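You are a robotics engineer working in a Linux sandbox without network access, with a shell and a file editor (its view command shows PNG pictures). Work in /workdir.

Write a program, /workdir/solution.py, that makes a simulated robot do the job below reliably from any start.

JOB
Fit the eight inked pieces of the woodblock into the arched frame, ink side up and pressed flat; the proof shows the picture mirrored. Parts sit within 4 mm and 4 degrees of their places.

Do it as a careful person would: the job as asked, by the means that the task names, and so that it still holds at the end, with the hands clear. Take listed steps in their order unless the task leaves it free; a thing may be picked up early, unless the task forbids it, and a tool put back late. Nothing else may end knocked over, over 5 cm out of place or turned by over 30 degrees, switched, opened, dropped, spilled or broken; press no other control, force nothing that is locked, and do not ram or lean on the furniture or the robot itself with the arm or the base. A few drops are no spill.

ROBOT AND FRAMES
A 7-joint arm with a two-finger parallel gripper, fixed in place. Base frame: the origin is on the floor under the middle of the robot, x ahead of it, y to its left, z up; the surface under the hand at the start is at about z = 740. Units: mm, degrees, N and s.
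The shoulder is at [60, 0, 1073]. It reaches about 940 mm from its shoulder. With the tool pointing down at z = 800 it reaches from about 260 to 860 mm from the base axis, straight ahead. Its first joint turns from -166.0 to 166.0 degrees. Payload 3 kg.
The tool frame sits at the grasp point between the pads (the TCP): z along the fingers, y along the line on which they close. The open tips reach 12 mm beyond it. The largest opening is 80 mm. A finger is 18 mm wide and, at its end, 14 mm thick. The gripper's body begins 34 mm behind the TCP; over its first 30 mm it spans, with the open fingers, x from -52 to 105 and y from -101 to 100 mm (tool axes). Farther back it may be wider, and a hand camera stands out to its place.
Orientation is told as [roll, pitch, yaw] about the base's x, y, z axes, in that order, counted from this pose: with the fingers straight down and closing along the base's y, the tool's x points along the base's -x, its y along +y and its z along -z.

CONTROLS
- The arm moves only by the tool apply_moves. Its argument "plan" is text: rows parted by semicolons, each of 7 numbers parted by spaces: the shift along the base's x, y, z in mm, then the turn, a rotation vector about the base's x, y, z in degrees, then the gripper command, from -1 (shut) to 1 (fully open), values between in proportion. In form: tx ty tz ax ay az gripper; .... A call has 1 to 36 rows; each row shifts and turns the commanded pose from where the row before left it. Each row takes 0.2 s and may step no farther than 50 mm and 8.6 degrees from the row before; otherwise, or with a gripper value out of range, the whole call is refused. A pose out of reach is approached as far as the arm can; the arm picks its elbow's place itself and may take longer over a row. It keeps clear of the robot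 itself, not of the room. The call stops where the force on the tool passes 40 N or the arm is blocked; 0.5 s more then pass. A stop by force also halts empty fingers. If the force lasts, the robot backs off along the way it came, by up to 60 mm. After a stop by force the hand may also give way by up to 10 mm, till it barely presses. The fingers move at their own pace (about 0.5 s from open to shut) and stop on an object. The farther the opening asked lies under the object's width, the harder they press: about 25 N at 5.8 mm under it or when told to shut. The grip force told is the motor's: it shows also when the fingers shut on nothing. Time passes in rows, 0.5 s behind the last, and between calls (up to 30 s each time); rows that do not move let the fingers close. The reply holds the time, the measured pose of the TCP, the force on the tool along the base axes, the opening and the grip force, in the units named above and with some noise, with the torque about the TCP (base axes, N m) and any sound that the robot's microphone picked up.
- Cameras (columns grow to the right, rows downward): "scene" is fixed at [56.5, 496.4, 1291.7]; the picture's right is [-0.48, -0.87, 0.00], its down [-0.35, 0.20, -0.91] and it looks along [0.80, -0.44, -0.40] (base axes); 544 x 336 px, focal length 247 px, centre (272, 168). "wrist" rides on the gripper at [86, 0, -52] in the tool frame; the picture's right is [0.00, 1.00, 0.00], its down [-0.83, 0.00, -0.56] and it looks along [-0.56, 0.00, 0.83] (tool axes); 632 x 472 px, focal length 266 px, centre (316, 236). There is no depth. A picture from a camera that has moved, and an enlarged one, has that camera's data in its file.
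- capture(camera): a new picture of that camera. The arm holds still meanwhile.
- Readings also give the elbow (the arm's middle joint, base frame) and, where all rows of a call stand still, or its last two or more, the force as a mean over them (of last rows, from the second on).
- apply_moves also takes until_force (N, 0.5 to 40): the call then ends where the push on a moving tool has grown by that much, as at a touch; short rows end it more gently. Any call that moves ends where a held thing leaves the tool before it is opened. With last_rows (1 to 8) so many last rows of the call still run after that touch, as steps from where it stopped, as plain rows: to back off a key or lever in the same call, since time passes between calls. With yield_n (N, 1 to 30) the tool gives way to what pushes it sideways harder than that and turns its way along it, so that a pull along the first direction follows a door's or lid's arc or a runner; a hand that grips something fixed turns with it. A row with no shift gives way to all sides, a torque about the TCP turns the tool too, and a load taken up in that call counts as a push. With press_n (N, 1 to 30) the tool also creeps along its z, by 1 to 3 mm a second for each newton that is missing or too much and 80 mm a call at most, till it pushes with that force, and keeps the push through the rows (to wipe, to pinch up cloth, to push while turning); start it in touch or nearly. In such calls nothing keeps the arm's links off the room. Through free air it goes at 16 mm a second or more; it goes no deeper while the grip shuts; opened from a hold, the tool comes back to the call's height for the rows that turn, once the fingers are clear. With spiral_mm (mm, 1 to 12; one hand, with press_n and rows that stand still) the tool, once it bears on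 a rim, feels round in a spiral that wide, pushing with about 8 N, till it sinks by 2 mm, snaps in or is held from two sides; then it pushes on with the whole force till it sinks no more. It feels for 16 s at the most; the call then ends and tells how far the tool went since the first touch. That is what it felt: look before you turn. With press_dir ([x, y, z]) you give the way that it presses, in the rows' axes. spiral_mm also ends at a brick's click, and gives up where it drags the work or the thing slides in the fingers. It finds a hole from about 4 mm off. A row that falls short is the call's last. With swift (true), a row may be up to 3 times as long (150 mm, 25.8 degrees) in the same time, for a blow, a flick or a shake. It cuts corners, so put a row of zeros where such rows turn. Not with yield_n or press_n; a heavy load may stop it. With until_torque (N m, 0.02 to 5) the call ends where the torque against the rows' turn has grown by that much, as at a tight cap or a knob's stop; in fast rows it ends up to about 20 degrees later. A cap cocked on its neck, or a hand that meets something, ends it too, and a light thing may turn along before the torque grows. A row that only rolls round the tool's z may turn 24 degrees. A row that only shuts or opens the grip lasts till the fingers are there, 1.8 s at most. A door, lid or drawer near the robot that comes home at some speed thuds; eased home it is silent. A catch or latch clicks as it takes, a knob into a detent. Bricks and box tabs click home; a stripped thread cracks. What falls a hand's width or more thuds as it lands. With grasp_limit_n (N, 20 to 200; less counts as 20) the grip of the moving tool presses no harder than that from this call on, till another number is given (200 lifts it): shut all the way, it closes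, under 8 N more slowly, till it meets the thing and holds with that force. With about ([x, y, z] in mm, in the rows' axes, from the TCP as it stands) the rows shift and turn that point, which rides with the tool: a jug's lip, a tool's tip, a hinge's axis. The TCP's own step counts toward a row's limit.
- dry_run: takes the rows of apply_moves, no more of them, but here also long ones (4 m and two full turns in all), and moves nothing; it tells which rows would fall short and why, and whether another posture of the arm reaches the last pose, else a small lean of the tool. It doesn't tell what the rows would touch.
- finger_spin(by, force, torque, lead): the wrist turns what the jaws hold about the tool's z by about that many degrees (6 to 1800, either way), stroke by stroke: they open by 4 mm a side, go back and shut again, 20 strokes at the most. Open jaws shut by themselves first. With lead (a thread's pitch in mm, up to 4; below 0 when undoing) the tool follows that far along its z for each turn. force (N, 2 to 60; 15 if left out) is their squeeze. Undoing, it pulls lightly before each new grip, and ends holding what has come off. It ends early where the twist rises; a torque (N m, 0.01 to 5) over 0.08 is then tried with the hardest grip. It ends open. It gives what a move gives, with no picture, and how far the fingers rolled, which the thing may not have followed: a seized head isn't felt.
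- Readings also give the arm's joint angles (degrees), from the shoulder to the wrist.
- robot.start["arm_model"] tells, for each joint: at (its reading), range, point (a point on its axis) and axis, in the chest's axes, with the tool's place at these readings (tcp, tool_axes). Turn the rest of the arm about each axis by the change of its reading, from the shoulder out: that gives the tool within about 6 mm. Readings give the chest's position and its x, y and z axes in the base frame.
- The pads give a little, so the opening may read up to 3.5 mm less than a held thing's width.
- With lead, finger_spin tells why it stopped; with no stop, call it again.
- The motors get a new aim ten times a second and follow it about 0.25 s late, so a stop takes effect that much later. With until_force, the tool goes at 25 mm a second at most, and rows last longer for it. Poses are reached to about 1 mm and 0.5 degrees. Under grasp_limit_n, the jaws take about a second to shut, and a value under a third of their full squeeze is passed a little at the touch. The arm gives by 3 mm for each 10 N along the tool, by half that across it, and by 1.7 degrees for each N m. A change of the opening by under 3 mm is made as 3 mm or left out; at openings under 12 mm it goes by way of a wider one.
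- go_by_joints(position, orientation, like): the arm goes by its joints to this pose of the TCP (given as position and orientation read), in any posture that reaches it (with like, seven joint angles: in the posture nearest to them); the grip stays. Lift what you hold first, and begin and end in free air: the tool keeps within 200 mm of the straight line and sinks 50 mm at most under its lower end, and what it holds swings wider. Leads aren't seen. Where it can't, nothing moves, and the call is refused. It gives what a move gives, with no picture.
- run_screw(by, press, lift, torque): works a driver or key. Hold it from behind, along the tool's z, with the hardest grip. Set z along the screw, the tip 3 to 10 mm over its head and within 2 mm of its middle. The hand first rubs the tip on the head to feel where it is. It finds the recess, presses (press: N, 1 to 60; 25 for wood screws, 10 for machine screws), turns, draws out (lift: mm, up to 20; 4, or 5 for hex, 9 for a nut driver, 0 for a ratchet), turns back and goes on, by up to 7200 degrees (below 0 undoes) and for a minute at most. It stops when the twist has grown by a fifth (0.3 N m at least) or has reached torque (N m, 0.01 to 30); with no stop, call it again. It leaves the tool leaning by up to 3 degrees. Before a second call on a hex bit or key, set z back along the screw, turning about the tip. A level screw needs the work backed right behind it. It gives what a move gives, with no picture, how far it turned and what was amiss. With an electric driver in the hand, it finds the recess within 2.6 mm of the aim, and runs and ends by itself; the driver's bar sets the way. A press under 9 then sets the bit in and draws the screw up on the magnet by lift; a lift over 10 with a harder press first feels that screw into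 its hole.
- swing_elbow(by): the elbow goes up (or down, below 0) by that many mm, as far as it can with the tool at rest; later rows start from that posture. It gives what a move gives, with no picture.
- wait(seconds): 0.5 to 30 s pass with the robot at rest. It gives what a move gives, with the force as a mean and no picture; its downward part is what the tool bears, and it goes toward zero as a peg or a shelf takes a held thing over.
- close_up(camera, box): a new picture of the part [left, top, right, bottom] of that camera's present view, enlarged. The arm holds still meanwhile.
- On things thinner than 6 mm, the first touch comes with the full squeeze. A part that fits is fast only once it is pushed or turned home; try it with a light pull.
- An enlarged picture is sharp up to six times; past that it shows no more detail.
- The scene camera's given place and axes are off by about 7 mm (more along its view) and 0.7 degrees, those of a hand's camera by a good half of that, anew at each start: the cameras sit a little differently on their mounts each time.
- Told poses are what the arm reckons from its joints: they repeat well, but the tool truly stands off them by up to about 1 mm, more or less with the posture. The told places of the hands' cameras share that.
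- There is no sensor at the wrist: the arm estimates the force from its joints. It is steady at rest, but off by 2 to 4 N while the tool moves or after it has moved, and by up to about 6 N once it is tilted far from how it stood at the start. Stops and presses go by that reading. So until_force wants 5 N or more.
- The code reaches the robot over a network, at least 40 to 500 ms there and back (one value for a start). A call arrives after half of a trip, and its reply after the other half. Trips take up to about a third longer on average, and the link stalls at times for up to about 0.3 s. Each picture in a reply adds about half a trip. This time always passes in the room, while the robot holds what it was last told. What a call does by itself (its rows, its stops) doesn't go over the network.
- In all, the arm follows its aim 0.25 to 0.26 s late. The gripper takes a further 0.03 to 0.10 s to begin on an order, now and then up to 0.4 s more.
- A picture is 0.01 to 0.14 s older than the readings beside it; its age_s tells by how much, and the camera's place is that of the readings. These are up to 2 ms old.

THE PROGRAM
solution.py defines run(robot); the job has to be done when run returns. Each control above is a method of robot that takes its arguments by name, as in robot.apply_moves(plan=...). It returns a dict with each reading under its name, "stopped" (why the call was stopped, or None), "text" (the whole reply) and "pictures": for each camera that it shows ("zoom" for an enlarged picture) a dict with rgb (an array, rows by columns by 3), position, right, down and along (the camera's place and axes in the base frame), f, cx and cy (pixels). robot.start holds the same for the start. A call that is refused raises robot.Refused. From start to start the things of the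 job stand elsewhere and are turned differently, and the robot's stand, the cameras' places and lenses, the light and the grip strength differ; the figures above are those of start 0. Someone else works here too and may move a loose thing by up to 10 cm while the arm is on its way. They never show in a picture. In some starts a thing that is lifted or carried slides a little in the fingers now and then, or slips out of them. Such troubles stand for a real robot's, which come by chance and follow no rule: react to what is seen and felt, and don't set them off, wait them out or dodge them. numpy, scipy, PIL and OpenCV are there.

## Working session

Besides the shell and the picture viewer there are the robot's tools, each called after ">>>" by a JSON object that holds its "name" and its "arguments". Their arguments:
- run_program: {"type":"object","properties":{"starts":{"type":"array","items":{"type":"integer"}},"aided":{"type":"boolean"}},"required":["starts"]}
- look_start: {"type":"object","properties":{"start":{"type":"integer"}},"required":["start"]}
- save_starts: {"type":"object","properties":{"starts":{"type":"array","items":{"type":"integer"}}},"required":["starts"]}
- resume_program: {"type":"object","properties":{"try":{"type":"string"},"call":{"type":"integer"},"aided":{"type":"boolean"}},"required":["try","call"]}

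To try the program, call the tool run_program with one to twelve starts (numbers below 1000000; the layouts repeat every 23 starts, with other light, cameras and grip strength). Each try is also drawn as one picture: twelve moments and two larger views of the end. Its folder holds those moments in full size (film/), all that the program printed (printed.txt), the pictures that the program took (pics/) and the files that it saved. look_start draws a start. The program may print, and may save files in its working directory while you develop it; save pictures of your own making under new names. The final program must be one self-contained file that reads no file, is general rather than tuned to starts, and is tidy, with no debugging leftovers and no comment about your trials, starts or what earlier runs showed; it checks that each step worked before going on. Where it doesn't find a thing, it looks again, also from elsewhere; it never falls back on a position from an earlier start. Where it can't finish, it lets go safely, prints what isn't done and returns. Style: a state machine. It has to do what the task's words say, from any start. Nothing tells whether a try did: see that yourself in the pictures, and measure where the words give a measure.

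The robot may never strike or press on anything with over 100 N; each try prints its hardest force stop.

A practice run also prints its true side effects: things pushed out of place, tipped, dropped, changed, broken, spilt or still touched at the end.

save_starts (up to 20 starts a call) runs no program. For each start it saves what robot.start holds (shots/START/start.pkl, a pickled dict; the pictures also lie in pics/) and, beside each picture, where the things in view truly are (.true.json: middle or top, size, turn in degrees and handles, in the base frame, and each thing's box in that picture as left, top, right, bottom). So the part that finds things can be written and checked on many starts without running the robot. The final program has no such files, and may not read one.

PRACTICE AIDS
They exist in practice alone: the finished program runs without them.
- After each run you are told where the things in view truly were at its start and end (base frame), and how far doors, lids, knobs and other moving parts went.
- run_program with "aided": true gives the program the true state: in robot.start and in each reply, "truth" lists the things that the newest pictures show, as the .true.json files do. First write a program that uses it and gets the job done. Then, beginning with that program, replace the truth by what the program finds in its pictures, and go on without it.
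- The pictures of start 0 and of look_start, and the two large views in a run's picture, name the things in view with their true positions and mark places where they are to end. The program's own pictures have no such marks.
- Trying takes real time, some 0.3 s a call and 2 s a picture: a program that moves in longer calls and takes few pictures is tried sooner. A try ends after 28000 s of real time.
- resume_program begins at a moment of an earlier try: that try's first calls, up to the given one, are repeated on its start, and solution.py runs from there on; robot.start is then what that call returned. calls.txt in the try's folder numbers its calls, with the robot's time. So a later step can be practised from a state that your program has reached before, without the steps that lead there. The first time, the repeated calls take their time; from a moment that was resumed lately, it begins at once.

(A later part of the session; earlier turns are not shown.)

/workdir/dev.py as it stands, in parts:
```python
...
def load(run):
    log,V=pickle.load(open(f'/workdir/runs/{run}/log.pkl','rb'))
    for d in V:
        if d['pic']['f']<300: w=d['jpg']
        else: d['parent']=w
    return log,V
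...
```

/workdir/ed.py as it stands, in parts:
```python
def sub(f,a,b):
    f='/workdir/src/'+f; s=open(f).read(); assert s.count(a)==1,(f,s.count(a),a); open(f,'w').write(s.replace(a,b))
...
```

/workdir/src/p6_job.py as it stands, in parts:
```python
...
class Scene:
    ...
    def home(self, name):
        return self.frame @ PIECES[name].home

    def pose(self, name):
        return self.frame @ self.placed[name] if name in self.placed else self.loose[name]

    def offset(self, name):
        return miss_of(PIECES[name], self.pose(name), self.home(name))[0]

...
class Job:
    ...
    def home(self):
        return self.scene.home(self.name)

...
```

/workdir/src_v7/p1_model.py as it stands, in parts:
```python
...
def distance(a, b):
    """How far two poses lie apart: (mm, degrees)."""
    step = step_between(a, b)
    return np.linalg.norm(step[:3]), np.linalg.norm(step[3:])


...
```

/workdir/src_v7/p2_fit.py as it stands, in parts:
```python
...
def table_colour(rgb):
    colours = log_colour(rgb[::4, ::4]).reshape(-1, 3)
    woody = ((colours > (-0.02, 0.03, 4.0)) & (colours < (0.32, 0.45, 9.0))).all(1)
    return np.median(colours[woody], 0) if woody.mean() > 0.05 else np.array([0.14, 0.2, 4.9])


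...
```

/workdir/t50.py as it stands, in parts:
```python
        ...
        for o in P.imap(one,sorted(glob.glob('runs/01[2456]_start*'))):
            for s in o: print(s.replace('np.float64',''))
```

```bash
cd /workdir && cat src/p5_grasp.py; sed -n 1,330p src/p6_job.py
```

```text
# ---------------------------------------------------------------------- grasps

JAW_ROOM = 6.0          # between each open finger and the piece
HEADROOM = 8.0          # between the palm and the board
PRE_TIP = 22.0          # a piece is tipped this far in the jaws before a finger pushes it over
LAST_RESORT = 40.0      # the cost of a grasp that only serves to move a piece aside
PALM_POINTS = np.array([(x, y, z) for x in np.linspace(-52, 105, 8) for z in (PALM, PALM - 30)
                        for y in np.linspace(-101, 101, 11) if x < 45 or abs(y) < 45])


@dataclass
class Grasp:
    hold: np.ndarray        # the tool's pose in the piece's axes
    width: float
    cost: float
    roll: float = 0.0       # the pads may meet the piece a little askew
    tip: float = 0.0        # a fallen piece is set down tipped by this angle,
    way: tuple = (0, 0, 0)  # along this one of its own directions

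    def __post_init__(self):
        self.hold = self.hold @ pose_of(rotation=turn((1, 0, 0), self.roll))
        self.opening = min(self.width + 2 * JAW_ROOM + 0.3 * abs(self.roll), FULL_OPENING)


def pinches_of(shape):
    """Where parallel pads hold an outline so that it neither turns nor squeezes out.

    Gives (cost, middle, heading, width) rows; the jaws close across the heading.
    """
    points, _ = along_outline(shape.outline, 0.25)
    headings, offsets = np.arange(-2, 182, 2), np.arange(-26, 27, 2)
    low, high = np.zeros((2, len(headings), len(offsets)))
    for i, heading in enumerate(headings):
        along, across = (points @ turn(UP, heading)[:2, :2]).T
        under = abs(along - offsets[:, None]) < FINGER_WIDTH / 2
        low[i], high[i] = np.where(under, across, 99).min(1), np.where(under, across, -99).max(1)
    width = high - low
    pinches = []
    for i, j in np.argwhere((width[1:-1, 1:-1] > 15) & (width[1:-1, 1:-1] < FULL_OPENING - 8)) + 1:
        slips = (width[i, j] - width[i, [j - 1, j + 1]].min()) / 2
        turns = (width[i, j] - width[[i - 1, i + 1], j].min()) / np.radians(2)
        steps = max(abs(np.diff(side[i, j - 1:j + 2])).max() for side in (low, high)) / 2
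        if slips < 0.25 and turns < 3 and steps < 0.5:
            middle = turn(UP, headings[i])[:2, :2] @ (offsets[j], (low[i, j] + high[i, j]) / 2)
            cost = 0.15 * abs(offsets[j]) + 0.2 * turns + 8 * slips + 4 * steps + 0.02 * width[i, j]
            pinches.append((cost, middle, headings[i], width[i, j]))
    chosen = []
    for pinch in sorted(pinches, key=lambda p: p[0]):
        if all(abs(wrapped(2 * (pinch[2] - other[2]))) > 20
               or np.linalg.norm(pinch[1] - other[1]) > 5 for other in chosen):
            chosen.append(pinch)
    return chosen


def hold_of(middle, heading, pitch, depth):
    """The tool's pose for a pinch that reaches so deep down the walls."""
    rotation = hand_rotation(heading, pitch)
    tips = np.r_[middle, 4 * abs(np.sin(np.radians(pitch))) - depth]
    return pose_of(tips - FINGER_TIP * rotation[:, 2], rotation)


def grasps_of(pinches):
    """The ways to take a piece by its walls from the ink side."""
    grasps = []
    for (cost, middle, heading, width), flip, pitch, roll, depth in itertools.product(
            pinches, (0, 180), range(-32, 33, 8), (0, -1, 1, -2, 2), (9, 6)):
        roll *= np.degrees(np.arctan(3 / width))
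        cost += 0.15 * abs(pitch) + 0.02 * abs(roll) * width + (9 - depth)
        grasps.append(Grasp(hold_of(middle, heading + flip, pitch, depth), width, cost, roll))
    return grasps


def face_grasps_of(shape, pose):
    """The ways to take a piece that stands on its side: from above, by its two faces."""
    up = unit(pose[2, :3] * (1, 1, 0))
    along = np.cross(up, UP)
    points = at_height(along_outline(shape.outline, 1)[0], 0)
    grasps = []
    for offset, side, pitch in itertools.product((0, -12, 12), (1, -1), (0, -20, 20)):
        top = (points @ up)[abs(points @ along - offset) < 5].max()
        tips = offset * along + (top - 9) * up - THICKNESS / 2 * UP
        rotation = np.column_stack([side * along, side * UP, -up]) @ turn((0, 1, 0), pitch)
        hold = pose_of(tips - FINGER_TIP * rotation[:, 2], rotation)
        roll = side * np.clip(90 - tilt_of(pose), -15, 15)
        grasps.append(Grasp(hold, THICKNESS, 0.1 * (abs(offset) + abs(pitch)), roll, PRE_TIP, -UP))
    return grasps


def back_grasps_of(shape, pinches):
    """The ways to take a piece that lies on its ink, and to stand it on a side.

    A narrow one is tipped along the jaws' line. A wide one is taken near one end, with
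    the hand leaning, and stood on the other end.
    """
    feet = np.array([-stance[2, :3] for stance in side_stances_of(shape)])
    grasps = []
    for (cost, middle, heading, width), flip in itertools.product(pinches, (0, 180)):
        holds = {pitch: UPSIDE_DOWN @ hold_of(middle * (-1, 1), flip - heading, pitch, 9)
                 for pitch in (0, -26, -20, 36, 46)}
        grasps.append(Grasp(holds[0], width, cost + LAST_RESORT))
        across = holds[0][:3, 1]
        if np.ptp(shape.corners @ across) < 35:
            grasps += [Grasp(holds[0], width, cost + (shape.corners @ way).max(), 0, PRE_TIP, way)
                       for way in (across, -across)]
            continue
        for pitch, tip in ((-26, 86), (-20, 80), (36, 80), (46, 80), (46, 92)):
            way = unit(holds[pitch][:3, 2] * (1, 1, 0))
            grasp = Grasp(holds[pitch], width, 0.3 * cost + 0.2 * (92 - tip), 0, tip, way)
            fall = heights_of(shape, landing_of(shape, UPSIDE_DOWN, grasp)).min()
            grasp.cost += 0.5 * fall + 50 * (1 - (feet @ way).max())
            if grasp.cost < 15:
                grasps.append(grasp)
    return grasps


def resting(shape, pose):
    """The pose, turned by the least angle to one in which the piece rests on level ground."""
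    ups = [UP, -UP, *(stance[2, :3] for stance in side_stances_of(shape))]
    up = pose[:3, :3] @ max(ups, key=pose[2, :3].dot)
    angle = np.degrees(np.arccos(min(up[2], 1)))
    return stepped(pose, np.r_[0, 0, 0, angle * unit(np.cross(up, UP))])


def tipped(shape, pose, way, angle):
    """The pose after the piece has tipped along a way over its lowest edge."""
    corners = apply(pose, shape.corners)
    edge = corners[(corners @ (way - 30 * UP)).argmax()]
    return pose_of(edge, turn(np.cross(UP, way), angle)) @ shifted(pose, -edge)


def landing_of(shape, pose, grasp):
    """The pose, over the ground at z = 0, in which a fallen piece is let go of."""
    pose = resting(shape, pose)
    pose = tipped(shape, pose, pose[:3, :3] @ grasp.way, grasp.tip)
    palm = apply(pose @ grasp.hold, PALM_POINTS)[:, 2].min() - HEADROOM - 1
    return shifted(pose, -min(heights_of(shape, pose).min(), palm) * UP)


def finger_points(opening):
    """Points on the surface of both fingers, in the tool's axes."""
    section = [(0, 12), (7, 12), (14, 12), (0, 4), (15, 4), (17, -6), (27, -17), (37, -28)]
    return np.array([(x, side * (opening / 2 + y), z) for y, z in section for side in (-1, 1)
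                     for x in np.linspace(-0.5, 0.5, 3) * FINGER_WIDTH])


def room_for(points, solids):
    """The least distance between the points and the solids."""
    return min([solid.clearance(apply(inverse(pose), points)).min() for solid, pose in solids
                if np.linalg.norm(points - pose[:3, 3], axis=1).min() < solid.radius + 40],
               default=20.0)


# --------------------------------------------------------------------- the job

WORK_LEVEL = 770.0      # about where things are first looked for
APPROACH = 70.0         # the first look before a grasp is taken from this far back,
LAST_LOOK = 18.0        # and the last from this far
HOVER = THICKNESS + 5   # a piece is lined up this far over its place
ENTERED = THICKNESS - 6     # from here down, its neighbours' walls guide it
RELEASE = 9.0           # the jaws open by this much to let it go
LIGHT, FIRM = 7.0, 18.0     # the forces of a touch and of a press
NUDGES = 3              # how often a piece is nudged to make room for others
TRIES = 20              # how many steps may be begun for one piece
SEARCHES = 10           # how often the frame may be looked for while no piece goes in

# Lookouts as (radius, bearing from the frame's, twist of the hand).
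LOOKOUTS = [*((600, bearing, 0) for bearing in (-30, 30, 0, -60, 60)),
            *((620, bearing, 150) for bearing in (40, 0, -40)),
            *((500, bearing, 70) for bearing in (-80, -40, 0, 40, 80))]


def miss_of(shape, pose, target):
    """How far a shape's outline lies beside that of a target pose, and how far above or below."""
    corners = at_height(shape.outline, 0)
    off = apply(pose, corners) - apply(target, corners)
    return np.linalg.norm(off[:, :2], axis=1).max(), abs(off[:, 2]).max()


def on_side(pose):
    return FALLEN <= tilt_of(pose) < 180 - FALLEN


def hand_eye(sightings, frame):
    """The camera's mount and the frame's level pose that make (view, pose) sightings agree.

    The frame keeps its height. Gives both, and the mean disagreement that is left.
    """
    corners, mount = at_height(FRAME.outline, 0), sightings[0][0].mount
    seen = [apply(inverse(view.pose) @ pose, corners) for view, pose in sightings]

    def poses(x):
        return mount @ stepped(np.eye(4), x[:6]), stepped(frame, np.r_[x[6:8], 0, 0, 0, x[8]])

    def misses(x):
        camera, place = poses(x)
        return np.ravel([apply(view.tool @ camera, points) - apply(place, corners)
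                         for (view, _), points in zip(sightings, seen)])

    solution = optimize.least_squares(misses, np.zeros(9), loss="soft_l1", f_scale=0.4)
    return *poses(solution.x), abs(solution.fun).mean()


def press_points(shape):
    """Where to press a piece: its middle and, if it is long, near both ends."""
    spread, axes = np.linalg.eigh(moments_of(shape.outline)[2])
    grid = np.mgrid[-100:100:2, -50:50:2].reshape(2, -1).T
    grid = grid[signed_distance(shape.outline, grid) < -8]
    aims = np.outer([0, -1.2, 1.2] if shape.radius > 55 else [0], np.sqrt(spread[1]) * axes[:, 1])
    return at_height([grid[np.linalg.norm(grid - aim, axis=1).argmin()] for aim in aims], 0)


class Scene:
    """What is known of the frame and the pieces."""

    def __init__(self, frame):
        self.frame = frame
        self.loose = {}         # the poses of the pieces that lie about
        self.placed = {}        # the poses of those at their places, in the frame's axes
        self.pressed = set()    # the placed ones that have been felt to lie flat
        self.nudges = Counter()

    @property
    def rim(self):
        return self.frame[2, 3]

    @property
    def board(self):
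        return self.rim - FRAME_HEIGHT

    def from_frame(self, place):
        return np.linalg.norm(place - self.frame[:3, 3])

    def home(self, name):
        return self.frame @ PIECES[name].home

    def pose(self, name):
        return self.frame @ self.placed[name] if name in self.placed else self.loose[name]

    def offset(self, name):
        return miss_of(PIECES[name], self.pose(name), self.home(name))[0]

    def missing(self):
        return [name for name in PIECES if name not in self.loose and name not in self.placed]

    def gap(self, name, pose, others):
        """How far a piece in a pose lies from other (name, pose) pieces, in plan; 1.5 at most."""
        outline = apply(pose, at_height(along_outline(PIECES[name].outline, 3)[0], 0))
        return min([1.5] + [PIECES[other].plan_distance(apply(inverse(at), outline)[:, :2]).min()
                            for other, at in others if other != name])

    def seated(self, name):
        """Whether a piece is in, and leaves room for those that are to come."""
        if name not in self.pressed or self.offset(name) > 3.3:
            return False
        to_come = [(other, self.home(other)) for other in PIECES if other not in self.placed]
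        return self.nudges[name] >= NUDGES or self.gap(name, self.pose(name), to_come) > -0.6

    def entry(self, name):
        """The shift from a piece's place at which it best passes those that are in."""
        others = [(other, self.pose(other)) for other in self.placed]

        def merit(shift):
            pose = shifted(self.home(name), shift)
            return self.gap(name, pose, others) - 0.15 * np.linalg.norm(shift)

        return max(np.mgrid[-1.5:2:0.5, -1.5:2:0.5, :1].reshape(3, -1).T, key=merit)

    def urgency(self, name):
        """First come the placed pieces that nothing lies on, then any that may be in the way."""
        if name in self.placed:
            over = apply(self.pose(name), press_points(PIECES[name]) + 17 * UP)
            return 3 if room_for(over, self.solids(but=self.placed)) > 15 else 1
        if name in self.loose:
            corners = apply(inverse(self.frame) @ self.loose[name], PIECES[name].corners)
            margin = np.where(corners[:, 2] > THICKNESS - POCKET_DEPTH + HEADROOM, 120, 5)
            return 2 * (signed_distance(FRAME.hole, corners[:, :2]) < margin).any()
        return 2

    def forget(self, name):
        self.loose.pop(name, None)
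        self.placed.pop(name, None)
        self.pressed.discard(name)

    def loosen(self, name):
        """Counts a placed piece as a loose one, so that it is taken out and put in afresh."""
        pose = self.pose(name)
        self.forget(name)
        self.loose[name], self.nudges[name] = pose, 0

    def note(self, name, pose):
        """Takes a piece's pose as that of a placed or of a loose one."""
        self.forget(name)
        beside, above = miss_of(PIECES[name], pose, self.home(name))
        if beside < 4 and above < 14 or beside < 15 and above < 5:
            self.placed[name] = inverse(self.frame) @ pose
        else:
            self.loose[name] = pose

    def solids(self, but=()):
        return [(FRAME, self.frame)] + [(PIECES[name], self.pose(name))
                                        for name in (*self.placed, *self.loose) if name not in but]

    def refit_frame(self, view, along_with=(), held=()):
        """Brings the frame's pose up to date from a view; tells whether the view shows it.

        Some placed pieces may be fitted along with it, as one rigid group. Its close-set
        edges are easily taken for each other, so several fits compete.
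        """
        parts = alone(FRAME) + [(PIECES[name], self.placed[name]) for name in along_with]
        others = [*self.solids(but=along_with)[1:], *held]
        starts = ((0, 0, 3), (-2.5, 0, 3), (2.5, 0, 3), (0, -2.5, 3), (0, 2.5, 3), (0, 0, 12))
        found = max((fit(parts, self.frame @ pose_of([x, y, 0]), view, LEVEL, slack, others,
                         anchor=self.frame) for x, y, slack in starts), key=lambda f: f.support)
        if found.good(0.55 if distance(found.pose, self.frame)[0] < 3 else 0.85, 0.1):
            self.frame = levelled(found.pose, self.rim)
            return True
        return bool(along_with) and self.refit_frame(view, (), held)

    def refind(self, name, view):
        """A piece's pose in a view, where it was last seen or near there; None if it is gone."""
        shape, before, others = PIECES[name], self.pose(name), self.solids(but=[name])
        found = best_fit(alone(shape), before, view, others, NEAR)
        if found.good(0.8) and (tilt_of(before) < FALLEN
                                or Chart(view, before[:3, 3], 120).shows_face(name, found.pose)):
            return found.pose
        pose = recognise(name, view, before[:3, 3], 40, others)
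        if pose is None:
            unmoved = max(miss_of(shape, found.pose, before)) < 4
            return found.pose if found.good(0.55 if unmoved else 0.7) else None
        return pose if abs(view.facing(pose)) > EDGE_ON else None

    def remeasure(self, name, view):
        """Brings a placed piece up to date; one that was felt to lie flat is hardly doubted."""
        shape, top, others = PIECES[name], self.home(name)[2, 3], self.solids(but=[name])
        before = levelled(self.pose(name), top)
        if judge(alone(shape), before, view, others).seen < 0.65:
            return
        flat = best_fit(alone(shape), before, view, others, LEVEL)
        if not flat.good() and self.offset(name) > 3:
            flat = best_of([flat, best_fit(alone(shape), self.home(name), view, others, LEVEL)])
        inked = Chart(view, before[:3, 3], shape.radius + 40).face(name, flat.pose)[0] > 0.3
        if inked and flat.good(0.4 if name in self.pressed else 0.75):
            self.placed[name] = inverse(self.frame) @ levelled(flat.pose, top)
        elif not (inked and name in self.pressed):
            pose = self.refind(name, view)
            if pose is not None:
                self.note(name, pose)
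            elif not inked:
                self.forget(name)


class Job:
    """The state machine. Each state is a method that returns the next one, or None to end."""

    def __init__(self, robot):
        self.arm = Arm(robot)
        self.scene = Scene(pose_of(self.arm.place_at(560, 0, WORK_LEVEL)))
        pinches = {name: pinches_of(shape) for name, shape in PIECES.items()}
        self.grasps = {name: grasps_of(pinches[name]) for name in PIECES}
        self.back_grasps = {name: back_grasps_of(PIECES[name], pinches[name]) for name in PIECES}
        self.tries, self.presses = Counter(), Counter()
        self.unfound = []       # the pieces that the last search missed
        self.calibrated = self.checked = False
        self.searches = self.looks = self.jams = 0
        self.name = self.grasp = None
        self.held = None        # the pose of the piece in the fingers, in the tool's axes
        self.origin = None      # the pose in which that piece lay
        self.hint = None        # where to begin looking for missing pieces

    def run(self):
        state = self.find_frame
        for _ in range(1000):
            try:
                state = state()
            except Interrupted as reason:
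                print(f"A move ended early: {reason}")
                state = self.recover
            if state is None:
                break
        self.finish()

    @property
    def shape(self):
        return PIECES[self.name]

    @property
    def home(self):
        return self.scene.home(self.name)

    def held_solids(self):
        return [] if self.held is None else [(self.shape, self.arm.tool @ self.held)]

    # ---- moves that several states use

    def travel(self, goal):
        """Takes the tool to a pose, over everything that is known and no higher than that."""
        top = max(self.scene.rim + 15, *(heights_of(*solid).max() for solid in self.scene.solids()))
        points = np.vstack([PALM_POINTS, (0, 0, FINGER_TIP + 10)])
        if self.held is not None:
            points = np.vstack([points, apply(self.held, self.shape.corners)])
        hang = max(-(points @ tool[2, :3]).min() for tool in (self.arm.tool, goal))
        self.arm.travel(goal, top + 12 + hang)

    def touch(self, place, over=THICKNESS + 2, under=5.0):
        """Feels for a place with the shut fingers, from over it to under it; tells if they bear."""
        arm = self.arm
        arm.jaws = 0.0
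        self.travel(pose_of(place + (FINGER_TIP + over) * UP, hand_rotation(arm.polar(place)[1])))
        return arm.feel(-(over + under) * UP, LIGHT) > 1

    def lookouts(self, first):
        """A round of (place, distance, twist, pitch) lookouts that begins over a place."""
        arm, middle = self.arm, self.arm.polar(self.scene.frame[:3, 3])[1]
        radius, bearing = arm.polar(first)
        return [(arm.place_at(radius, np.clip(middle + offset, -120, 120), self.scene.rim - 4),
                 400 if self.held is None else 300, twist, 20)
                for radius, offset, twist in [(min(radius, 640), bearing - middle, 0), *LOOKOUTS]]

    def side_lookouts(self, pose):
        """The lookouts that face a piece that stands on its side."""
        arm, place = self.arm, pose[:3, 3]
        twist = np.degrees(np.arctan2(pose[1, 2], pose[0, 2])) - arm.polar(place)[1]
        both = [(place, 300, twist + flip, 0) for flip in (180, 0)]
        return [lookout for lookout in both if arm.reaches(arm.viewpoint(*lookout))]

    def chart_from(self, lookout):
        self.travel(self.arm.viewpoint(*lookout))
        return Chart(self.arm.look(), lookout[0], 520)

    # ---- states: finding the frame and the pieces

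    def find_frame(self):
        scene = self.scene
        self.searches += 1
        for lookout in self.lookouts(scene.frame[:3, 3]) if self.searches <= SEARCHES else ():
            chart = self.chart_from(lookout)
            for _, guess in chart.guesses("frame", [np.eye(4)])[:1]:
                inside = [(PIECES[name], levelled(guess, scene.rim) @ pose)
                          for name, pose in scene.placed.items()]
                pose = recognise("frame", chart.view, guess[:3, 3], 20, inside + self.held_solids())
                if pose is None or tilt_of(pose) > 6:
                    continue
                scene.frame = levelled(pose, scene.rim if self.calibrated else pose[2, 3])
                if not self.calibrated:
                    return self.feel_floor
                return self.check if self.held is None else self.carry
        print("The frame was not found.")
        return None

    def feel_floor(self):
        """Learns the frame's height by touch."""
        frame = self.scene.frame
        touched = self.touch(frame[:3, 3] - POCKET_DEPTH * UP, over=30, under=30)
        floor = self.arm.tool[2, 3] - FINGER_TIP
        self.arm.rise(40)
        self.arm.jaws = FULL_OPENING
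        if not touched:
            return self.find_frame
        self.scene.frame = levelled(frame, floor + POCKET_DEPTH)
        return self.calibrate

    def calibrate(self):
        """Learns how the camera sits on the hand, from views all round the frame."""
        frame, mount, error, views = self.scene.frame, self.arm.mount, np.inf, []
        for twist, pitch in ((0, 34), (-75, 0), (90, 0), (170, 0)):
            self.travel(self.arm.viewpoint(frame[:3, 3], 230, twist, pitch))
            views.append(self.arm.look())
        poses = [recognise("frame", view, frame[:3, 3], 40) for view in views]
        for slack in (5, 2, 2):
            fits = [fit(alone(FRAME), frame if pose is None else pose, view, FREE, slack)
                    for view, pose in zip(views, poses)]
            sightings = [(view, found.pose) for view, found in zip(views, fits) if found.good()]
            if len(sightings) >= 3:
                mount, frame, error = hand_eye(sightings, frame)
                for view in views:
                    view.mount = mount
                poses = [frame] * len(views)
        if error > 0.6:
            return self.find_frame
        self.scene.frame, self.arm.mount, self.calibrated = frame, mount, True
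        return self.find_pieces
```

```bash
cd /workdir && sed -n 331,750p src/p6_job.py
```

```text
    def find_pieces(self):
        """Looks for the missing pieces by their ink, and after a while by their bare wood too."""
        scene, hint, self.hint = self.scene, self.hint, None
        self.arm.jaws = FULL_OPENING
        lookouts = self.lookouts(scene.frame[:3, 3] if hint is None else hint)
        glimpsed, visits = set(), 0
        given_up = set(self.unfound) - {self.name}
        while lookouts and set(scene.missing()) - given_up:
            chart, visits = self.chart_from(lookouts.pop(0)), visits + 1
            searches = [(name, name) for name in scene.missing()]
            searches += [(name, WOOD) for name in scene.missing()
                         if visits > 3 or name == self.name or name in glimpsed]
            for name, colour in searches:
                pose = self.spot(name, chart, colour) if name in scene.missing() else None
                if pose is not None and abs(chart.view.facing(pose)) > EDGE_ON:
                    scene.note(name, pose)
                elif pose is not None and name not in glimpsed:
                    glimpsed.add(name)
                    lookouts[:0] = self.side_lookouts(pose)
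        self.unfound = scene.missing()
        return self.check

    def spot(self, name, chart, colour):
        """Looks closer at a chart's patches of a colour; gives the piece's pose if one is it."""
        shape, known = PIECES[name], self.scene.solids()
        places = [place for place in chart.patches(colour, shape, known)
                  if 230 < self.arm.polar(place)[0] < 940 and self.scene.from_frame(place) < 650]
        for place in places[:3]:
            view = self.arm.look_closer(chart.view, place, shape.radius + 35)
            pose = recognise(name, view, place, 25, known)
            if pose is not None:
                return pose
        return None

    def lose_sight(self, place):
        """Goes on to look for all loose pieces anew, first at a place."""
        self.scene.loose.clear()
        self.hint = place
        return self.find_pieces

    def choose(self):
        """Picks the next step: first to finish what lies in the frame, then to fetch more."""
        scene = self.scene
        undone = {name: scene.urgency(name) for name in PIECES
                  if not scene.seated(name) and self.tries[name] < TRIES}
        if not undone:
            return None if self.checked else self.check
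        self.name = min(undone, key=lambda name: (name in self.unfound, not undone[name],
                                                  self.tries[name] // 8, -undone[name]))
        self.tries[self.name] += 6 if self.name in self.unfound else 1
        self.grasp, self.looks, self.jams, self.checked = None, 0, 0, False
        if self.arm.wound_up:
            self.travel(self.arm.viewpoint(*self.lookouts(scene.frame[:3, 3])[0]))
            self.arm.unwind()
        if self.name in scene.placed:
            return self.nudge if self.name in scene.pressed else self.press
        return self.approach if self.name in scene.loose else self.find_pieces

    # ---- choosing a grasp

    def drop_of(self, tool, opening):
        """How far over this pose the tool must stay for the fingers to clear the block."""
        points, drop = apply(tool, finger_points(opening)), 0.0
        for solid, pose in self.scene.solids(but=[self.name, *self.scene.loose]):
            local = apply(inverse(pose), points)
            over = solid.plan_distance(local[:, :2]) < 1.5
            drop = max(drop, (0.8 - local[over, 2]).max(initial=0))
        return drop

    def placing_cost(self, hold, width):
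        """What speaks against putting the piece in with this hold; infinite if it can't be."""
        tool = self.home @ hold
        headroom = apply(tool, PALM_POINTS)[:, 2].min() - self.home[2, 3]
        if not self.arm.reaches(shifted(tool, HOVER * UP)) or headroom < HEADROOM:
            return np.inf
        return 0.1 * max(0, 25 - headroom) + 0.15 * self.drop_of(tool, width + 8)

    def taking_cost(self, grasp, piece):
        """What speaks against taking the piece like this; infinite if it can't be."""
        tool = piece @ grasp.hold
        if not (self.arm.reaches(tool) and self.arm.reaches(backed_off(tool, APPROACH))):
            return np.inf
        fingers, palm = apply(tool, finger_points(grasp.opening)), apply(tool, PALM_POINTS)
        ground = min(self.scene.board, heights_of(self.shape, piece).min())
        headroom = palm[:, 2].min() - self.scene.board
        if fingers[:, 2].min() < ground + 2 or headroom < HEADROOM:
            return np.inf
        solids = [*self.scene.solids(but=[self.name]), (self.shape, piece)]
        room = min(room_for(fingers, solids), room_for(palm, solids) - 4)
        if room < 1.5:
            return np.inf
        return 0.7 * max(0, 5 - room) + 0.1 * max(0, 25 - headroom)

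    def plan_grasp(self, piece, keep=None):
        """The best grasp for the piece in a pose, or None; one may be kept if it will do."""
        grasps, upright = self.grasps[self.name], tilt_of(piece) < FALLEN
        if on_side(piece):
            grasps = face_grasps_of(self.shape, piece)
        elif not upright:
            grasps = self.back_grasps[self.name]

        def cost_of(grasp):
            cost = grasp.cost + self.taking_cost(grasp, piece)
            if upright and cost < np.inf:
                cost += self.placing_cost(grasp.hold, grasp.width)
            return cost

        best, least = None, np.inf
        if keep is not None and cost_of(keep) < np.inf:
            best, least = keep, cost_of(keep) - 2
        for grasp in sorted(grasps, key=lambda grasp: grasp.cost):
            if grasp.cost >= least:
                break
            cost = cost_of(grasp)
            if cost < least:
                best, least = grasp, cost
        return best

    # ---- states: picking up

    def approach(self):
        """Goes over the piece and looks how it lies."""
        arm, before = self.arm, self.scene.loose[self.name]
        grasp = self.grasp = self.plan_grasp(before, keep=self.grasp)
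        arm.jaws = FULL_OPENING
        self.travel(arm.viewpoint(before[:3, 3], 190) if grasp is None
                    else backed_off(before @ grasp.hold, APPROACH))
        pose = self.scene.refind(self.name, arm.look())
        if pose is None:
            return self.lose_sight(before[:3, 3])
        self.scene.loose[self.name] = pose
        self.looks += 1
        if distance(before, pose)[1] > FALLEN:
            return self.choose
        if self.looks > 5:
            return self.drag
        if distance(before, pose)[0] > 20 or self.plan_grasp(pose, keep=grasp) is not grasp:
            return self.approach
        return self.drag if grasp is None else self.close_in

    def close_in(self):
        """Brings the open fingers just over the piece, and looks whether it is still there."""
        arm, before = self.arm, self.scene.loose[self.name]
        goal = backed_off(before @ self.grasp.hold, LAST_LOOK)
        others = self.scene.solids(but=[self.name])
        arm.jaws = self.grasp.opening
        arm.settle(goal)
        found = best_fit(alone(self.shape), before, arm.look(), others, NEAR)
        if max(distance(arm.tool, goal)) > 2.5:
            self.grasp.cost += 5
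        elif found.good(0.6, 0.15) and miss_of(self.shape, found.pose, before)[0] < 3:
            return self.take
        arm.follow(backed_off(arm.tool, APPROACH - LAST_LOOK))
        return self.approach

    def take(self):
        arm, grasp = self.arm, self.grasp
        self.origin = self.scene.loose.pop(self.name)
        if arm.feel(LAST_LOOK * arm.tool[:3, 2], force=8, pace=2) < 3.5:
            arm.set_jaws(0)
            if abs(arm.opening + 1 - grasp.width) < 4:
                self.held = inverse(grasp.hold)
                self.presses[self.name] = self.scene.nudges[self.name] = 0
                arm.rise(30)
                return self.carry if tilt_of(self.origin) < FALLEN else self.set_aside
            arm.set_jaws(grasp.opening)
        grasp.cost += 2
        arm.follow(backed_off(arm.tool, APPROACH))
        return self.lose_sight(self.origin[:3, 3])

    # ---- states: putting in

    def refit_held(self, view, match):
        """Measures how the piece lies in the fingers; tells whether it can be put in like that."""
        found = best_fit(alone(self.shape), view.tool @ self.held, view, give=NEAR)
        if found.good(match):
            self.held = inverse(view.tool) @ found.pose
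            return self.placing_cost(inverse(self.held), self.arm.opening) < np.inf
        return False

    def tool_for(self, shift):
        """The tool's pose that holds the piece this far from its place."""
        return shifted(self.home, shift) @ inverse(self.held)

    def carry(self):
        if not self.refit_held(self.arm.look(), 0.6):
            return self.put_back
        self.travel(self.tool_for((HOVER + 10) * UP))
        self.looks = 0
        return self.align

    def align(self):
        """Measures piece and block in one picture, and brings the piece over its gap."""
        view = self.arm.look()
        self.looks += 1
        # In poor light a piece may never show well; it is asked less of with each try.
        match = max(0.6, 0.82 - 0.04 * self.tries[self.name])
        if not self.refit_held(view, match) or self.looks > 8:
            return self.put_back
        if not self.scene.refit_frame(view, sorted(self.scene.pressed), self.held_solids()):
            self.jams += 1
            return self.find_frame if self.jams < 3 else self.put_back
        shift = self.scene.entry(self.name) + HOVER * UP
        beside, above = miss_of(self.shape, view.tool @ self.held, shifted(self.home, shift))
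        if above < 2 and beside < 0.4 + 0.2 * self.looks:
            return self.lower
        self.arm.settle(self.tool_for(shift))
        return self.align

    def lower(self):
        """Lets the piece in among the others, then toward its place while the fingers have room."""
        arm, start = self.arm, self.arm.tool
        drop = self.drop_of(self.tool_for(0), arm.opening + RELEASE)
        for goal in (shifted(start, (ENTERED - HOVER) * UP), self.tool_for(drop * UP)):
            if all(arm.feel((goal - arm.tool)[:3, 3], force) > 2.5 for force in (LIGHT, 2 * LIGHT)):
                self.jams += 1
                self.looks = 0
                self.scene.nudges.clear()
                arm.rise(start[2, 3] - arm.tool[2, 3], pace=8)
                return self.align if self.jams < 3 else self.put_back
        return self.let_go

    def let_go(self):
        arm = self.arm
        arm.set_jaws(arm.opening + RELEASE)
        self.held = None
        self.scene.note(self.name, self.home)
        arm.rise(25, pace=10)
        return self.check

    def check(self):
        """Looks at the whole block and measures the pieces that have been put in."""
        arm, scene = self.arm, self.scene
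        arm.jaws = FULL_OPENING
        self.travel(arm.viewpoint(scene.frame[:3, 3], 190))
        view = arm.look()
        if not scene.refit_frame(view):
            return self.find_frame
        for name in reversed(list(scene.placed)):
            scene.remeasure(name, view)
        self.checked = True
        return self.choose

    def press(self):
        """Presses the piece down and feels whether it lies flat; if it won't, it is taken out."""
        scene, pose, top = self.scene, self.scene.pose(self.name), self.home[2, 3]
        self.presses[self.name] += 1
        flat = True
        for place in sorted(apply(pose, press_points(self.shape)), key=lambda place: -place[2]):
            if self.touch(place):
                self.arm.bear_down(FIRM)
            flat &= abs(self.arm.tool[2, 3] - FINGER_TIP - top) < 1.5
            self.arm.rise(12)
        if flat:
            scene.placed[self.name] = inverse(scene.frame) @ levelled(pose, top)
            scene.pressed.add(self.name)
            self.presses[self.name] = self.searches = 0
            return self.choose if scene.seated(self.name) else self.check
        if self.presses[self.name] < 3:
            return self.check
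        scene.loosen(self.name)
        return self.choose

    # ---- states: pieces that lie badly

    def slide(self, place, move, beyond=0.0):
        """Bears on the top of a piece at a place, and draws it along by a level move."""
        arm = self.arm
        if self.touch(place, under=THICKNESS):
            end = move @ arm.tool
            way = unit(end[:3, 3] - arm.tool[:3, 3])
            arm.follow(shifted(end, beyond * way), pace=3, press_n=LIGHT)
        arm.rise(20)

    def nudge(self):
        """Slides a piece that lies beside its place toward it; if it won't go, it is taken out."""
        if self.scene.nudges[self.name] > NUDGES + 1:
            self.scene.loosen(self.name)
            return self.choose
        pose, points = self.scene.pose(self.name), press_points(self.shape)
        worst = np.linalg.norm(apply(pose - self.home, points), axis=1).argmax()
        self.scene.nudges[self.name] += 1
        self.slide(apply(pose, points[worst]), self.home @ inverse(pose), beyond=1.0)
        return self.check

    def free_moves(self, poses, way, lengths):
        """Level moves after which the piece is free in some poses, and can be taken in the last.

        The shortest and those most nearly along a way come first.
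        """
        others, moves = self.scene.solids(but=[self.name]), []
        outline = along_outline(self.shape.outline, 8)[0]
        outline = np.vstack([at_height(outline, z) for z in (-2, 2 - THICKNESS)])
        for length, veer, spin in itertools.product(lengths, range(-135, 181, 45),
                                                    (0, -45, 45, -90, 90)):
            step = np.r_[length * turn(UP, veer) @ way, spin * UP]
            move = stepped(poses[0], step) @ inverse(poses[0])
            room = room_for(np.vstack([apply(move @ pose, outline) for pose in poses]), others)
            place = (move @ poses[-1])[:3, 3]
            near = self.scene.from_frame(place) < 480
            if room > 4 and near and 400 < self.arm.polar(place)[0] < 780:
                moves.append((length + 0.2 * abs(veer) + 0.3 * abs(spin) - 3 * min(room, 20), move))
        for _, move in sorted(moves, key=lambda entry: entry[0])[:60]:
            grasp = self.plan_grasp(move @ poses[-1])
            if grasp is not None and grasp.cost < LAST_RESORT:
                yield move

    def grounded(self, piece):
        """The pose in which the piece would come to rest if it stood on the board."""
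        piece = resting(self.shape, piece)
        return shifted(piece, (self.scene.board - heights_of(self.shape, piece).min()) * UP)

    def drag(self):
        """Slides a piece that the fingers can't take to where they can."""
        piece, frame = self.scene.loose[self.name], self.scene.frame
        landing = self.grounded(piece)
        if signed_distance(FRAME.outline, apply(inverse(frame), piece[:3, 3])[None, :2]) < 0:
            landing = shifted(landing, (FRAME_HEIGHT - POCKET_DEPTH) * UP)
        slope = piece[:3, :3] @ landing[2, :3]
        way = slope if slope[2] < 0.985 else self.arm.shoulder - piece[:3, 3]
        move = next(self.free_moves([landing], unit(way * (1, 1, 0)), (30, 60, 90)), None)
        if move is None:
            self.tries[self.name] += 7
            return self.choose
        middle = apply(piece, press_points(self.shape)[0] - THICKNESS / 2 * UP)
        self.slide(np.r_[middle[:2], heights_of(self.shape, piece).max() - 5], move)
        return self.lose_sight((move @ piece)[:3, 3])

    def set_down(self, pose, opening=14.0):
        """Sets the held piece down about in a pose, by feel, and opens the fingers by so much."""
        arm, board = self.arm, self.scene.board
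        self.travel(shifted(pose, 18 * UP) @ inverse(self.held))
        foot = heights_of(self.shape, arm.tool @ self.held).min()
        palm = apply(arm.tool, PALM_POINTS)[:, 2].min()
        arm.feel(-min(foot - board + 18, palm - board - 3) * UP, force=6, pace=2)
        pose, self.held = arm.tool @ self.held, None
        arm.set_jaws(arm.opening + opening)
        return pose

    def put_back(self):
        """Returns the held piece to where it lay, to take it afresh."""
        self.grasp.cost += 2
        pose = self.set_down(self.origin)
        self.arm.rise(40)
        return self.lose_sight(pose[:3, 3])

    def set_aside(self):
        """Sets a fallen piece down, tipped toward its next side, to come to rest where it lay."""
        arm, grasp, level = self.arm, self.grasp, resting(self.shape, self.origin)
        way = level[:3, :3] @ grasp.way
        landing = shifted(landing_of(self.shape, self.origin, grasp), self.scene.board * UP)
        fallen = self.grounded(tipped(self.shape, landing, way, 90 - grasp.tip))
        back = apply(self.origin - fallen, -THICKNESS / 2 * UP) * (1, 1, 0)
        landing, fallen = shifted(landing, back), shifted(fallen, back)
        # Where it lay askew, or would not go over before, the ground is uneven.
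        tries, askew = self.tries[self.name], distance(self.origin, level)[1] > 2.5
        lengths = (50, 90, 140, 190) if askew or tries > 4 else (0, 50, 90, 140, 190)
        for move in self.free_moves([landing, fallen], turn(UP, 100 * tries)[:, 0], lengths):
            if self.taking_cost(grasp, move @ landing) < np.inf:
                break
        else:
            return self.put_back
        self.origin = self.set_down(move @ landing, 5 if grasp.tip == PRE_TIP else 14)
        if grasp.tip == PRE_TIP:
            return self.push_over
        arm.follow(backed_off(arm.tool, 50), pace=10)
        return self.lose_sight(self.origin[:3, 3])

    def push_over(self):
        """Leads the top of the piece over its lower edge with one finger, till it falls."""
        arm, piece, grasp = self.arm, self.origin, self.grasp
        forward = piece[:3, :3] @ grasp.way
        way, start = unit(forward * (1, 1, 0)), arm.tool
        edge = min(apply(piece, self.shape.corners), key=lambda corner: corner[2])
        fingertip = apply(start, FINGER_TIP * UP) - forward * arm.opening / 2
        contact = apply(inverse(piece), fingertip + forward * (arm.opening - grasp.width) / 2)
        path = []
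        for angle in range(0, 60, 6):
            pose = tipped(self.shape, piece, way, angle)
            path.append(shifted(start, apply(pose, contact) - fingertip + way * angle / 12))
            if angle > 12 and (apply(pose, -THICKNESS / 2 * UP) - edge) @ way > 6:
                break
        arm.follow(*path, pace=3)
        arm.set_jaws(FULL_OPENING / 2)
        arm.rise(50, pace=10)
        return self.lose_sight(edge)

    # ---- states: trouble and the end

    def recover(self):
        """Goes on after a move that ended early."""
        arm = self.arm
        if self.held is not None and arm.opening > self.grasp.width - 8:
            self.jams += 1
            if self.jams < 4:
                return self.put_back
        self.held = None
        arm.set_jaws(FULL_OPENING)
        arm.rise(50)
        return self.lose_sight(arm.tool[:3, 3]) if self.calibrated else self.find_frame

    def finish(self):
        """Lets go, takes the hand away and tells how the job stands."""
        try:
            if self.held is not None:
                self.set_down(self.origin)
            self.arm.set_jaws(FULL_OPENING)
            self.arm.rise(max(0.0, self.scene.rim + 180 - self.arm.tool[2, 3]), pace=30)
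        except Interrupted as reason:
            print(f"The hand could not be taken away: {reason}")
        undone = [name for name in PIECES if not self.scene.seated(name)]
        print("Not seated: " + ", ".join(undone) if undone else "All eight pieces are seated.")


def run(robot):
    Job(robot).run()
```

```bash
cd /workdir && cat build.py ed.py t66.py t67.py; cat ev.py; ls
```

```text
import glob,sys
src=''.join(open(f).read().rstrip('\n')+'\n\n\n' for f in sorted(glob.glob('/workdir/src/p[1-9]_*.py'))).rstrip('\n')+'\n'
if 'final' not in sys.argv:
    src+="STATES_DEBUG='find_frame feel_floor calibrate find_pieces choose approach close_in take carry align lower let_go check press recover nudge drag put_back set_aside push_over inspect'.split()\n"+open('/workdir/src/z_debug.py').read()
    for a in sys.argv[1:]: src+='\n'+open(a).read()
open('/workdir/solution.py','w').write(src); compile(src,'s','exec'); print(len(src.splitlines()),'lines')
def sub(f,a,b):
    f='/workdir/src/'+f; s=open(f).read(); assert s.count(a)==1,(f,s.count(a),a); open(f,'w').write(s.replace(a,b))
def between(f,a,z,b):
    f='/workdir/src/'+f; s=open(f).read(); assert s.count(a)==1,(f,s.count(a),a); i=s.index(a); j=s.index(z,i+len(a)) if z else len(s); open(f,'w').write(s[:i]+b+s[j:])
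from dev import *
from multiprocessing import Pool
def one(run):
    log,V=load(run[5:]); T=V[-1]['truth']; F=truth_pose([t for k,t in T.items() if 'frame' in k][0]); out=[]
    for n,sh in PIECES.items():
        t=T[n+' piece']; c=np.r_[(sh.outline.min(0)+sh.outline.max(0))/2,-11]
        out.append((np.linalg.norm((apply(F@sh.home,c)-t['centre'])[:2]),abs(wrapped(t['yaw']-heading_of(F))),abs(t['centre'][2]-772),t['tilt']))
    last=[l for l in open(run+'/trace.txt') if '] check' in l][-1]
    import re
    own=[abs(float(m.split(',')[-1])) for m in re.findall(r'\[([^\]]*)\]',last.split(' off ')[1])]
    return run,np.array(out),own
with Pool(2) as P: R=P.map(one,sorted(glob.glob('runs/%s_start*'%sys.argv[1])),1)
ok=[r for r in R if r[1][:,0].max()<8]; print(len(ok),'of',len(R),[r[0] for r in R if r[1][:,0].max()>=8])
A=np.array([r[1] for r in ok]); print('max mm',A[...,0].max(0),'\nmax deg',A[...,1].max(0),'\nz',A[...,2].max(0),'tilt',A[...,3].max(0)); print('own worst deg',np.sort(np.concatenate([r[2] for r in ok]))[-8:])
from dev import *
ims=[]
for s in range(int(sys.argv[1]),int(sys.argv[1])+100):
    st=pickle.load(open(f'shots/{s}/start.pkl','rb')); p=st['pictures']['scene']; rgb=np.asarray(p['rgb'])
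    import json
    T=json.load(open(f'shots/{s}/pics/000_scene.true.json')); T=T if isinstance(T,list) else T.get('things',T)
    B=np.array([t['box'] for t in T if 'piece' in t['name'] or 'frame' in t['name']]); l,t_=np.maximum(B[:,:2].min(0)-6,0).astype(int); r,b=(B[:,2:].max(0)+6).astype(int)
    im=cv2.resize(rgb[t_:b,l:r,::-1],(196,130),interpolation=cv2.INTER_AREA); cv2.putText(im,str(s),(2,14),0,.5,(255,0,0),2); ims.append(im)
sheet(ims,10,'a.png')
from dev import *
# python ev.py RUN: events and the last true state of each try
for run in sorted(glob.glob('runs/%s_start*'%sys.argv[1]),key=lambda s:int(s.split('start')[1])):
    t=open(run+'/trace.txt').read().strip().split('\n')
    print(run[5:],t[-2][:60],'|',t[-1][7:int(sys.argv[2]) if len(sys.argv)>2 else 700])
all.pkl
backs.pkl
base.py
build.py
cal.pkl
cal12.pkl
design.py
dev.py
e1.py
e2.py
e3.py
e4.py
e5.py
e6.py
e7.py
e8.py
ed.py
ev.py
fallen.pkl
fallen_old.pkl
hard.pkl
mkfallen.py
pics
poses.pkl
runs
shots
show_truth.py
solution.py
src
src_v1
src_v2
src_v3
src_v4
src_v5
src_v6
src_v7
start0
street_mean.npy
t1.py
t10.py
t11.py
t12.py
t13.py
t14.py
t15.py
t16.py
t17.py
t18.py
t19.py
t2.py
t20.py
t21.py
t22.py
t23.py
t24.py
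t25.py
t26.py
t27.py
t28.py
t29.py
t3.py
t30.py
t31.py
t32.py
t33.py
t34.py
t35.py
t36.py
t37.py
t38.py
t39.py
t4.py
t40.py
t41.py
t42.py
t43.py
t44.py
t45.py
t46.py
t47.py
t48.py
t49.py
t5.py
t50.py
t51.py
t52.py
t53.py
t54.py
t55.py
t56.py
t57.py
t58.py
t59.py
t6.py
t60.py
t61.pkl
t61.py
t62.py
t63.py
t64.pkl
t64.py
t65.py
t66.py
t67.py
t7.py
t8.py
t9.py
test_drop.py
v
vw.py
vz.py
```

```bash
cd /workdir && python - <<'E'
from ed import *
sub('p6_job.py','''        if name not in self.pressed or self.offset(name) > 3.3:
            return False
''','''        if (name not in self.pressed or self.offset(name) > MOST_OFF
                or distance(self.pose(name), self.home(name))[1] > MOST_TURNED):
            return False
''')
sub('p6_job.py','''NUDGES = 3  ''','''MOST_OFF, MOST_TURNED = 3.3, 3.3    # of a seated piece: the job's limits, less a margin
NUDGES = 3  ''')
E
python build.py
cat > t68.py <<'E'
from dev import *
R=[]
for s in range(200,300):
    st=pickle.load(open(f'shots/{s}/start.pkl','rb')); rgb=np.asarray(st['pictures']['wrist']['rgb'],np.float32)
    g=rgb.mean(2); noise=np.median(abs(g-cv2.GaussianBlur(g,(0,0),1.5)))
    t=table_colour(rgb); sat=(rgb.max(2)>250).mean()
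    gr=np.hypot(*np.gradient(cv2.GaussianBlur(g,(0,0),0.7))); gr2=np.hypot(*np.gradient(cv2.GaussianBlur(g,(0,0),2.5)))
    sharp=np.percentile(gr,99.5)/np.percentile(gr2,99.5)
    R.append((s,*t,noise/np.median(g)*100,sat,sharp))
R=np.array(R)
for i,n in enumerate('red yel light noise sat sharp'.split(),1):
    o=np.argsort(R[:,i]); print(n,'lo',[(int(R[j,0]),round(R[j,i],2)) for j in o[:4]],'hi',[(int(R[j,0]),round(R[j,i],2)) for j in o[::-1][:4]])
E
python t68.py | sed 's/np.float64//g'
```

```text
1932 lines
red lo [(261, (0.04)), (254, (0.06)), (259, (0.07)), (222, (0.08))] hi [(205, (0.23)), (258, (0.21)), (267, (0.2)), (236, (0.2))]
yel lo [(259, (0.12)), (297, (0.12)), (274, (0.12)), (261, (0.12))] hi [(216, (0.31)), (231, (0.29)), (224, (0.29)), (247, (0.28))]
light lo [(282, (4.69)), (283, (4.72)), (274, (4.73)), (270, (4.77))] hi [(255, (5.32)), (292, (5.25)), (298, (5.22)), (259, (5.22))]
noise lo [(259, (0.64)), (227, (0.64)), (284, (0.67)), (255, (0.71))] hi [(277, (1.94)), (263, (1.79)), (296, (1.75)), (270, (1.73))]
sat lo [(202, (0.0)), (205, (0.0)), (207, (0.0)), (208, (0.0))] hi [(255, (0.29)), (292, (0.16)), (288, (0.04)), (299, (0.02))]
sharp lo [(239, (1.98)), (259, (2.05)), (264, (2.06)), (284, (2.06))] hi [(226, (2.95)), (212, (2.93)), (256, (2.88)), (215, (2.83))]
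```

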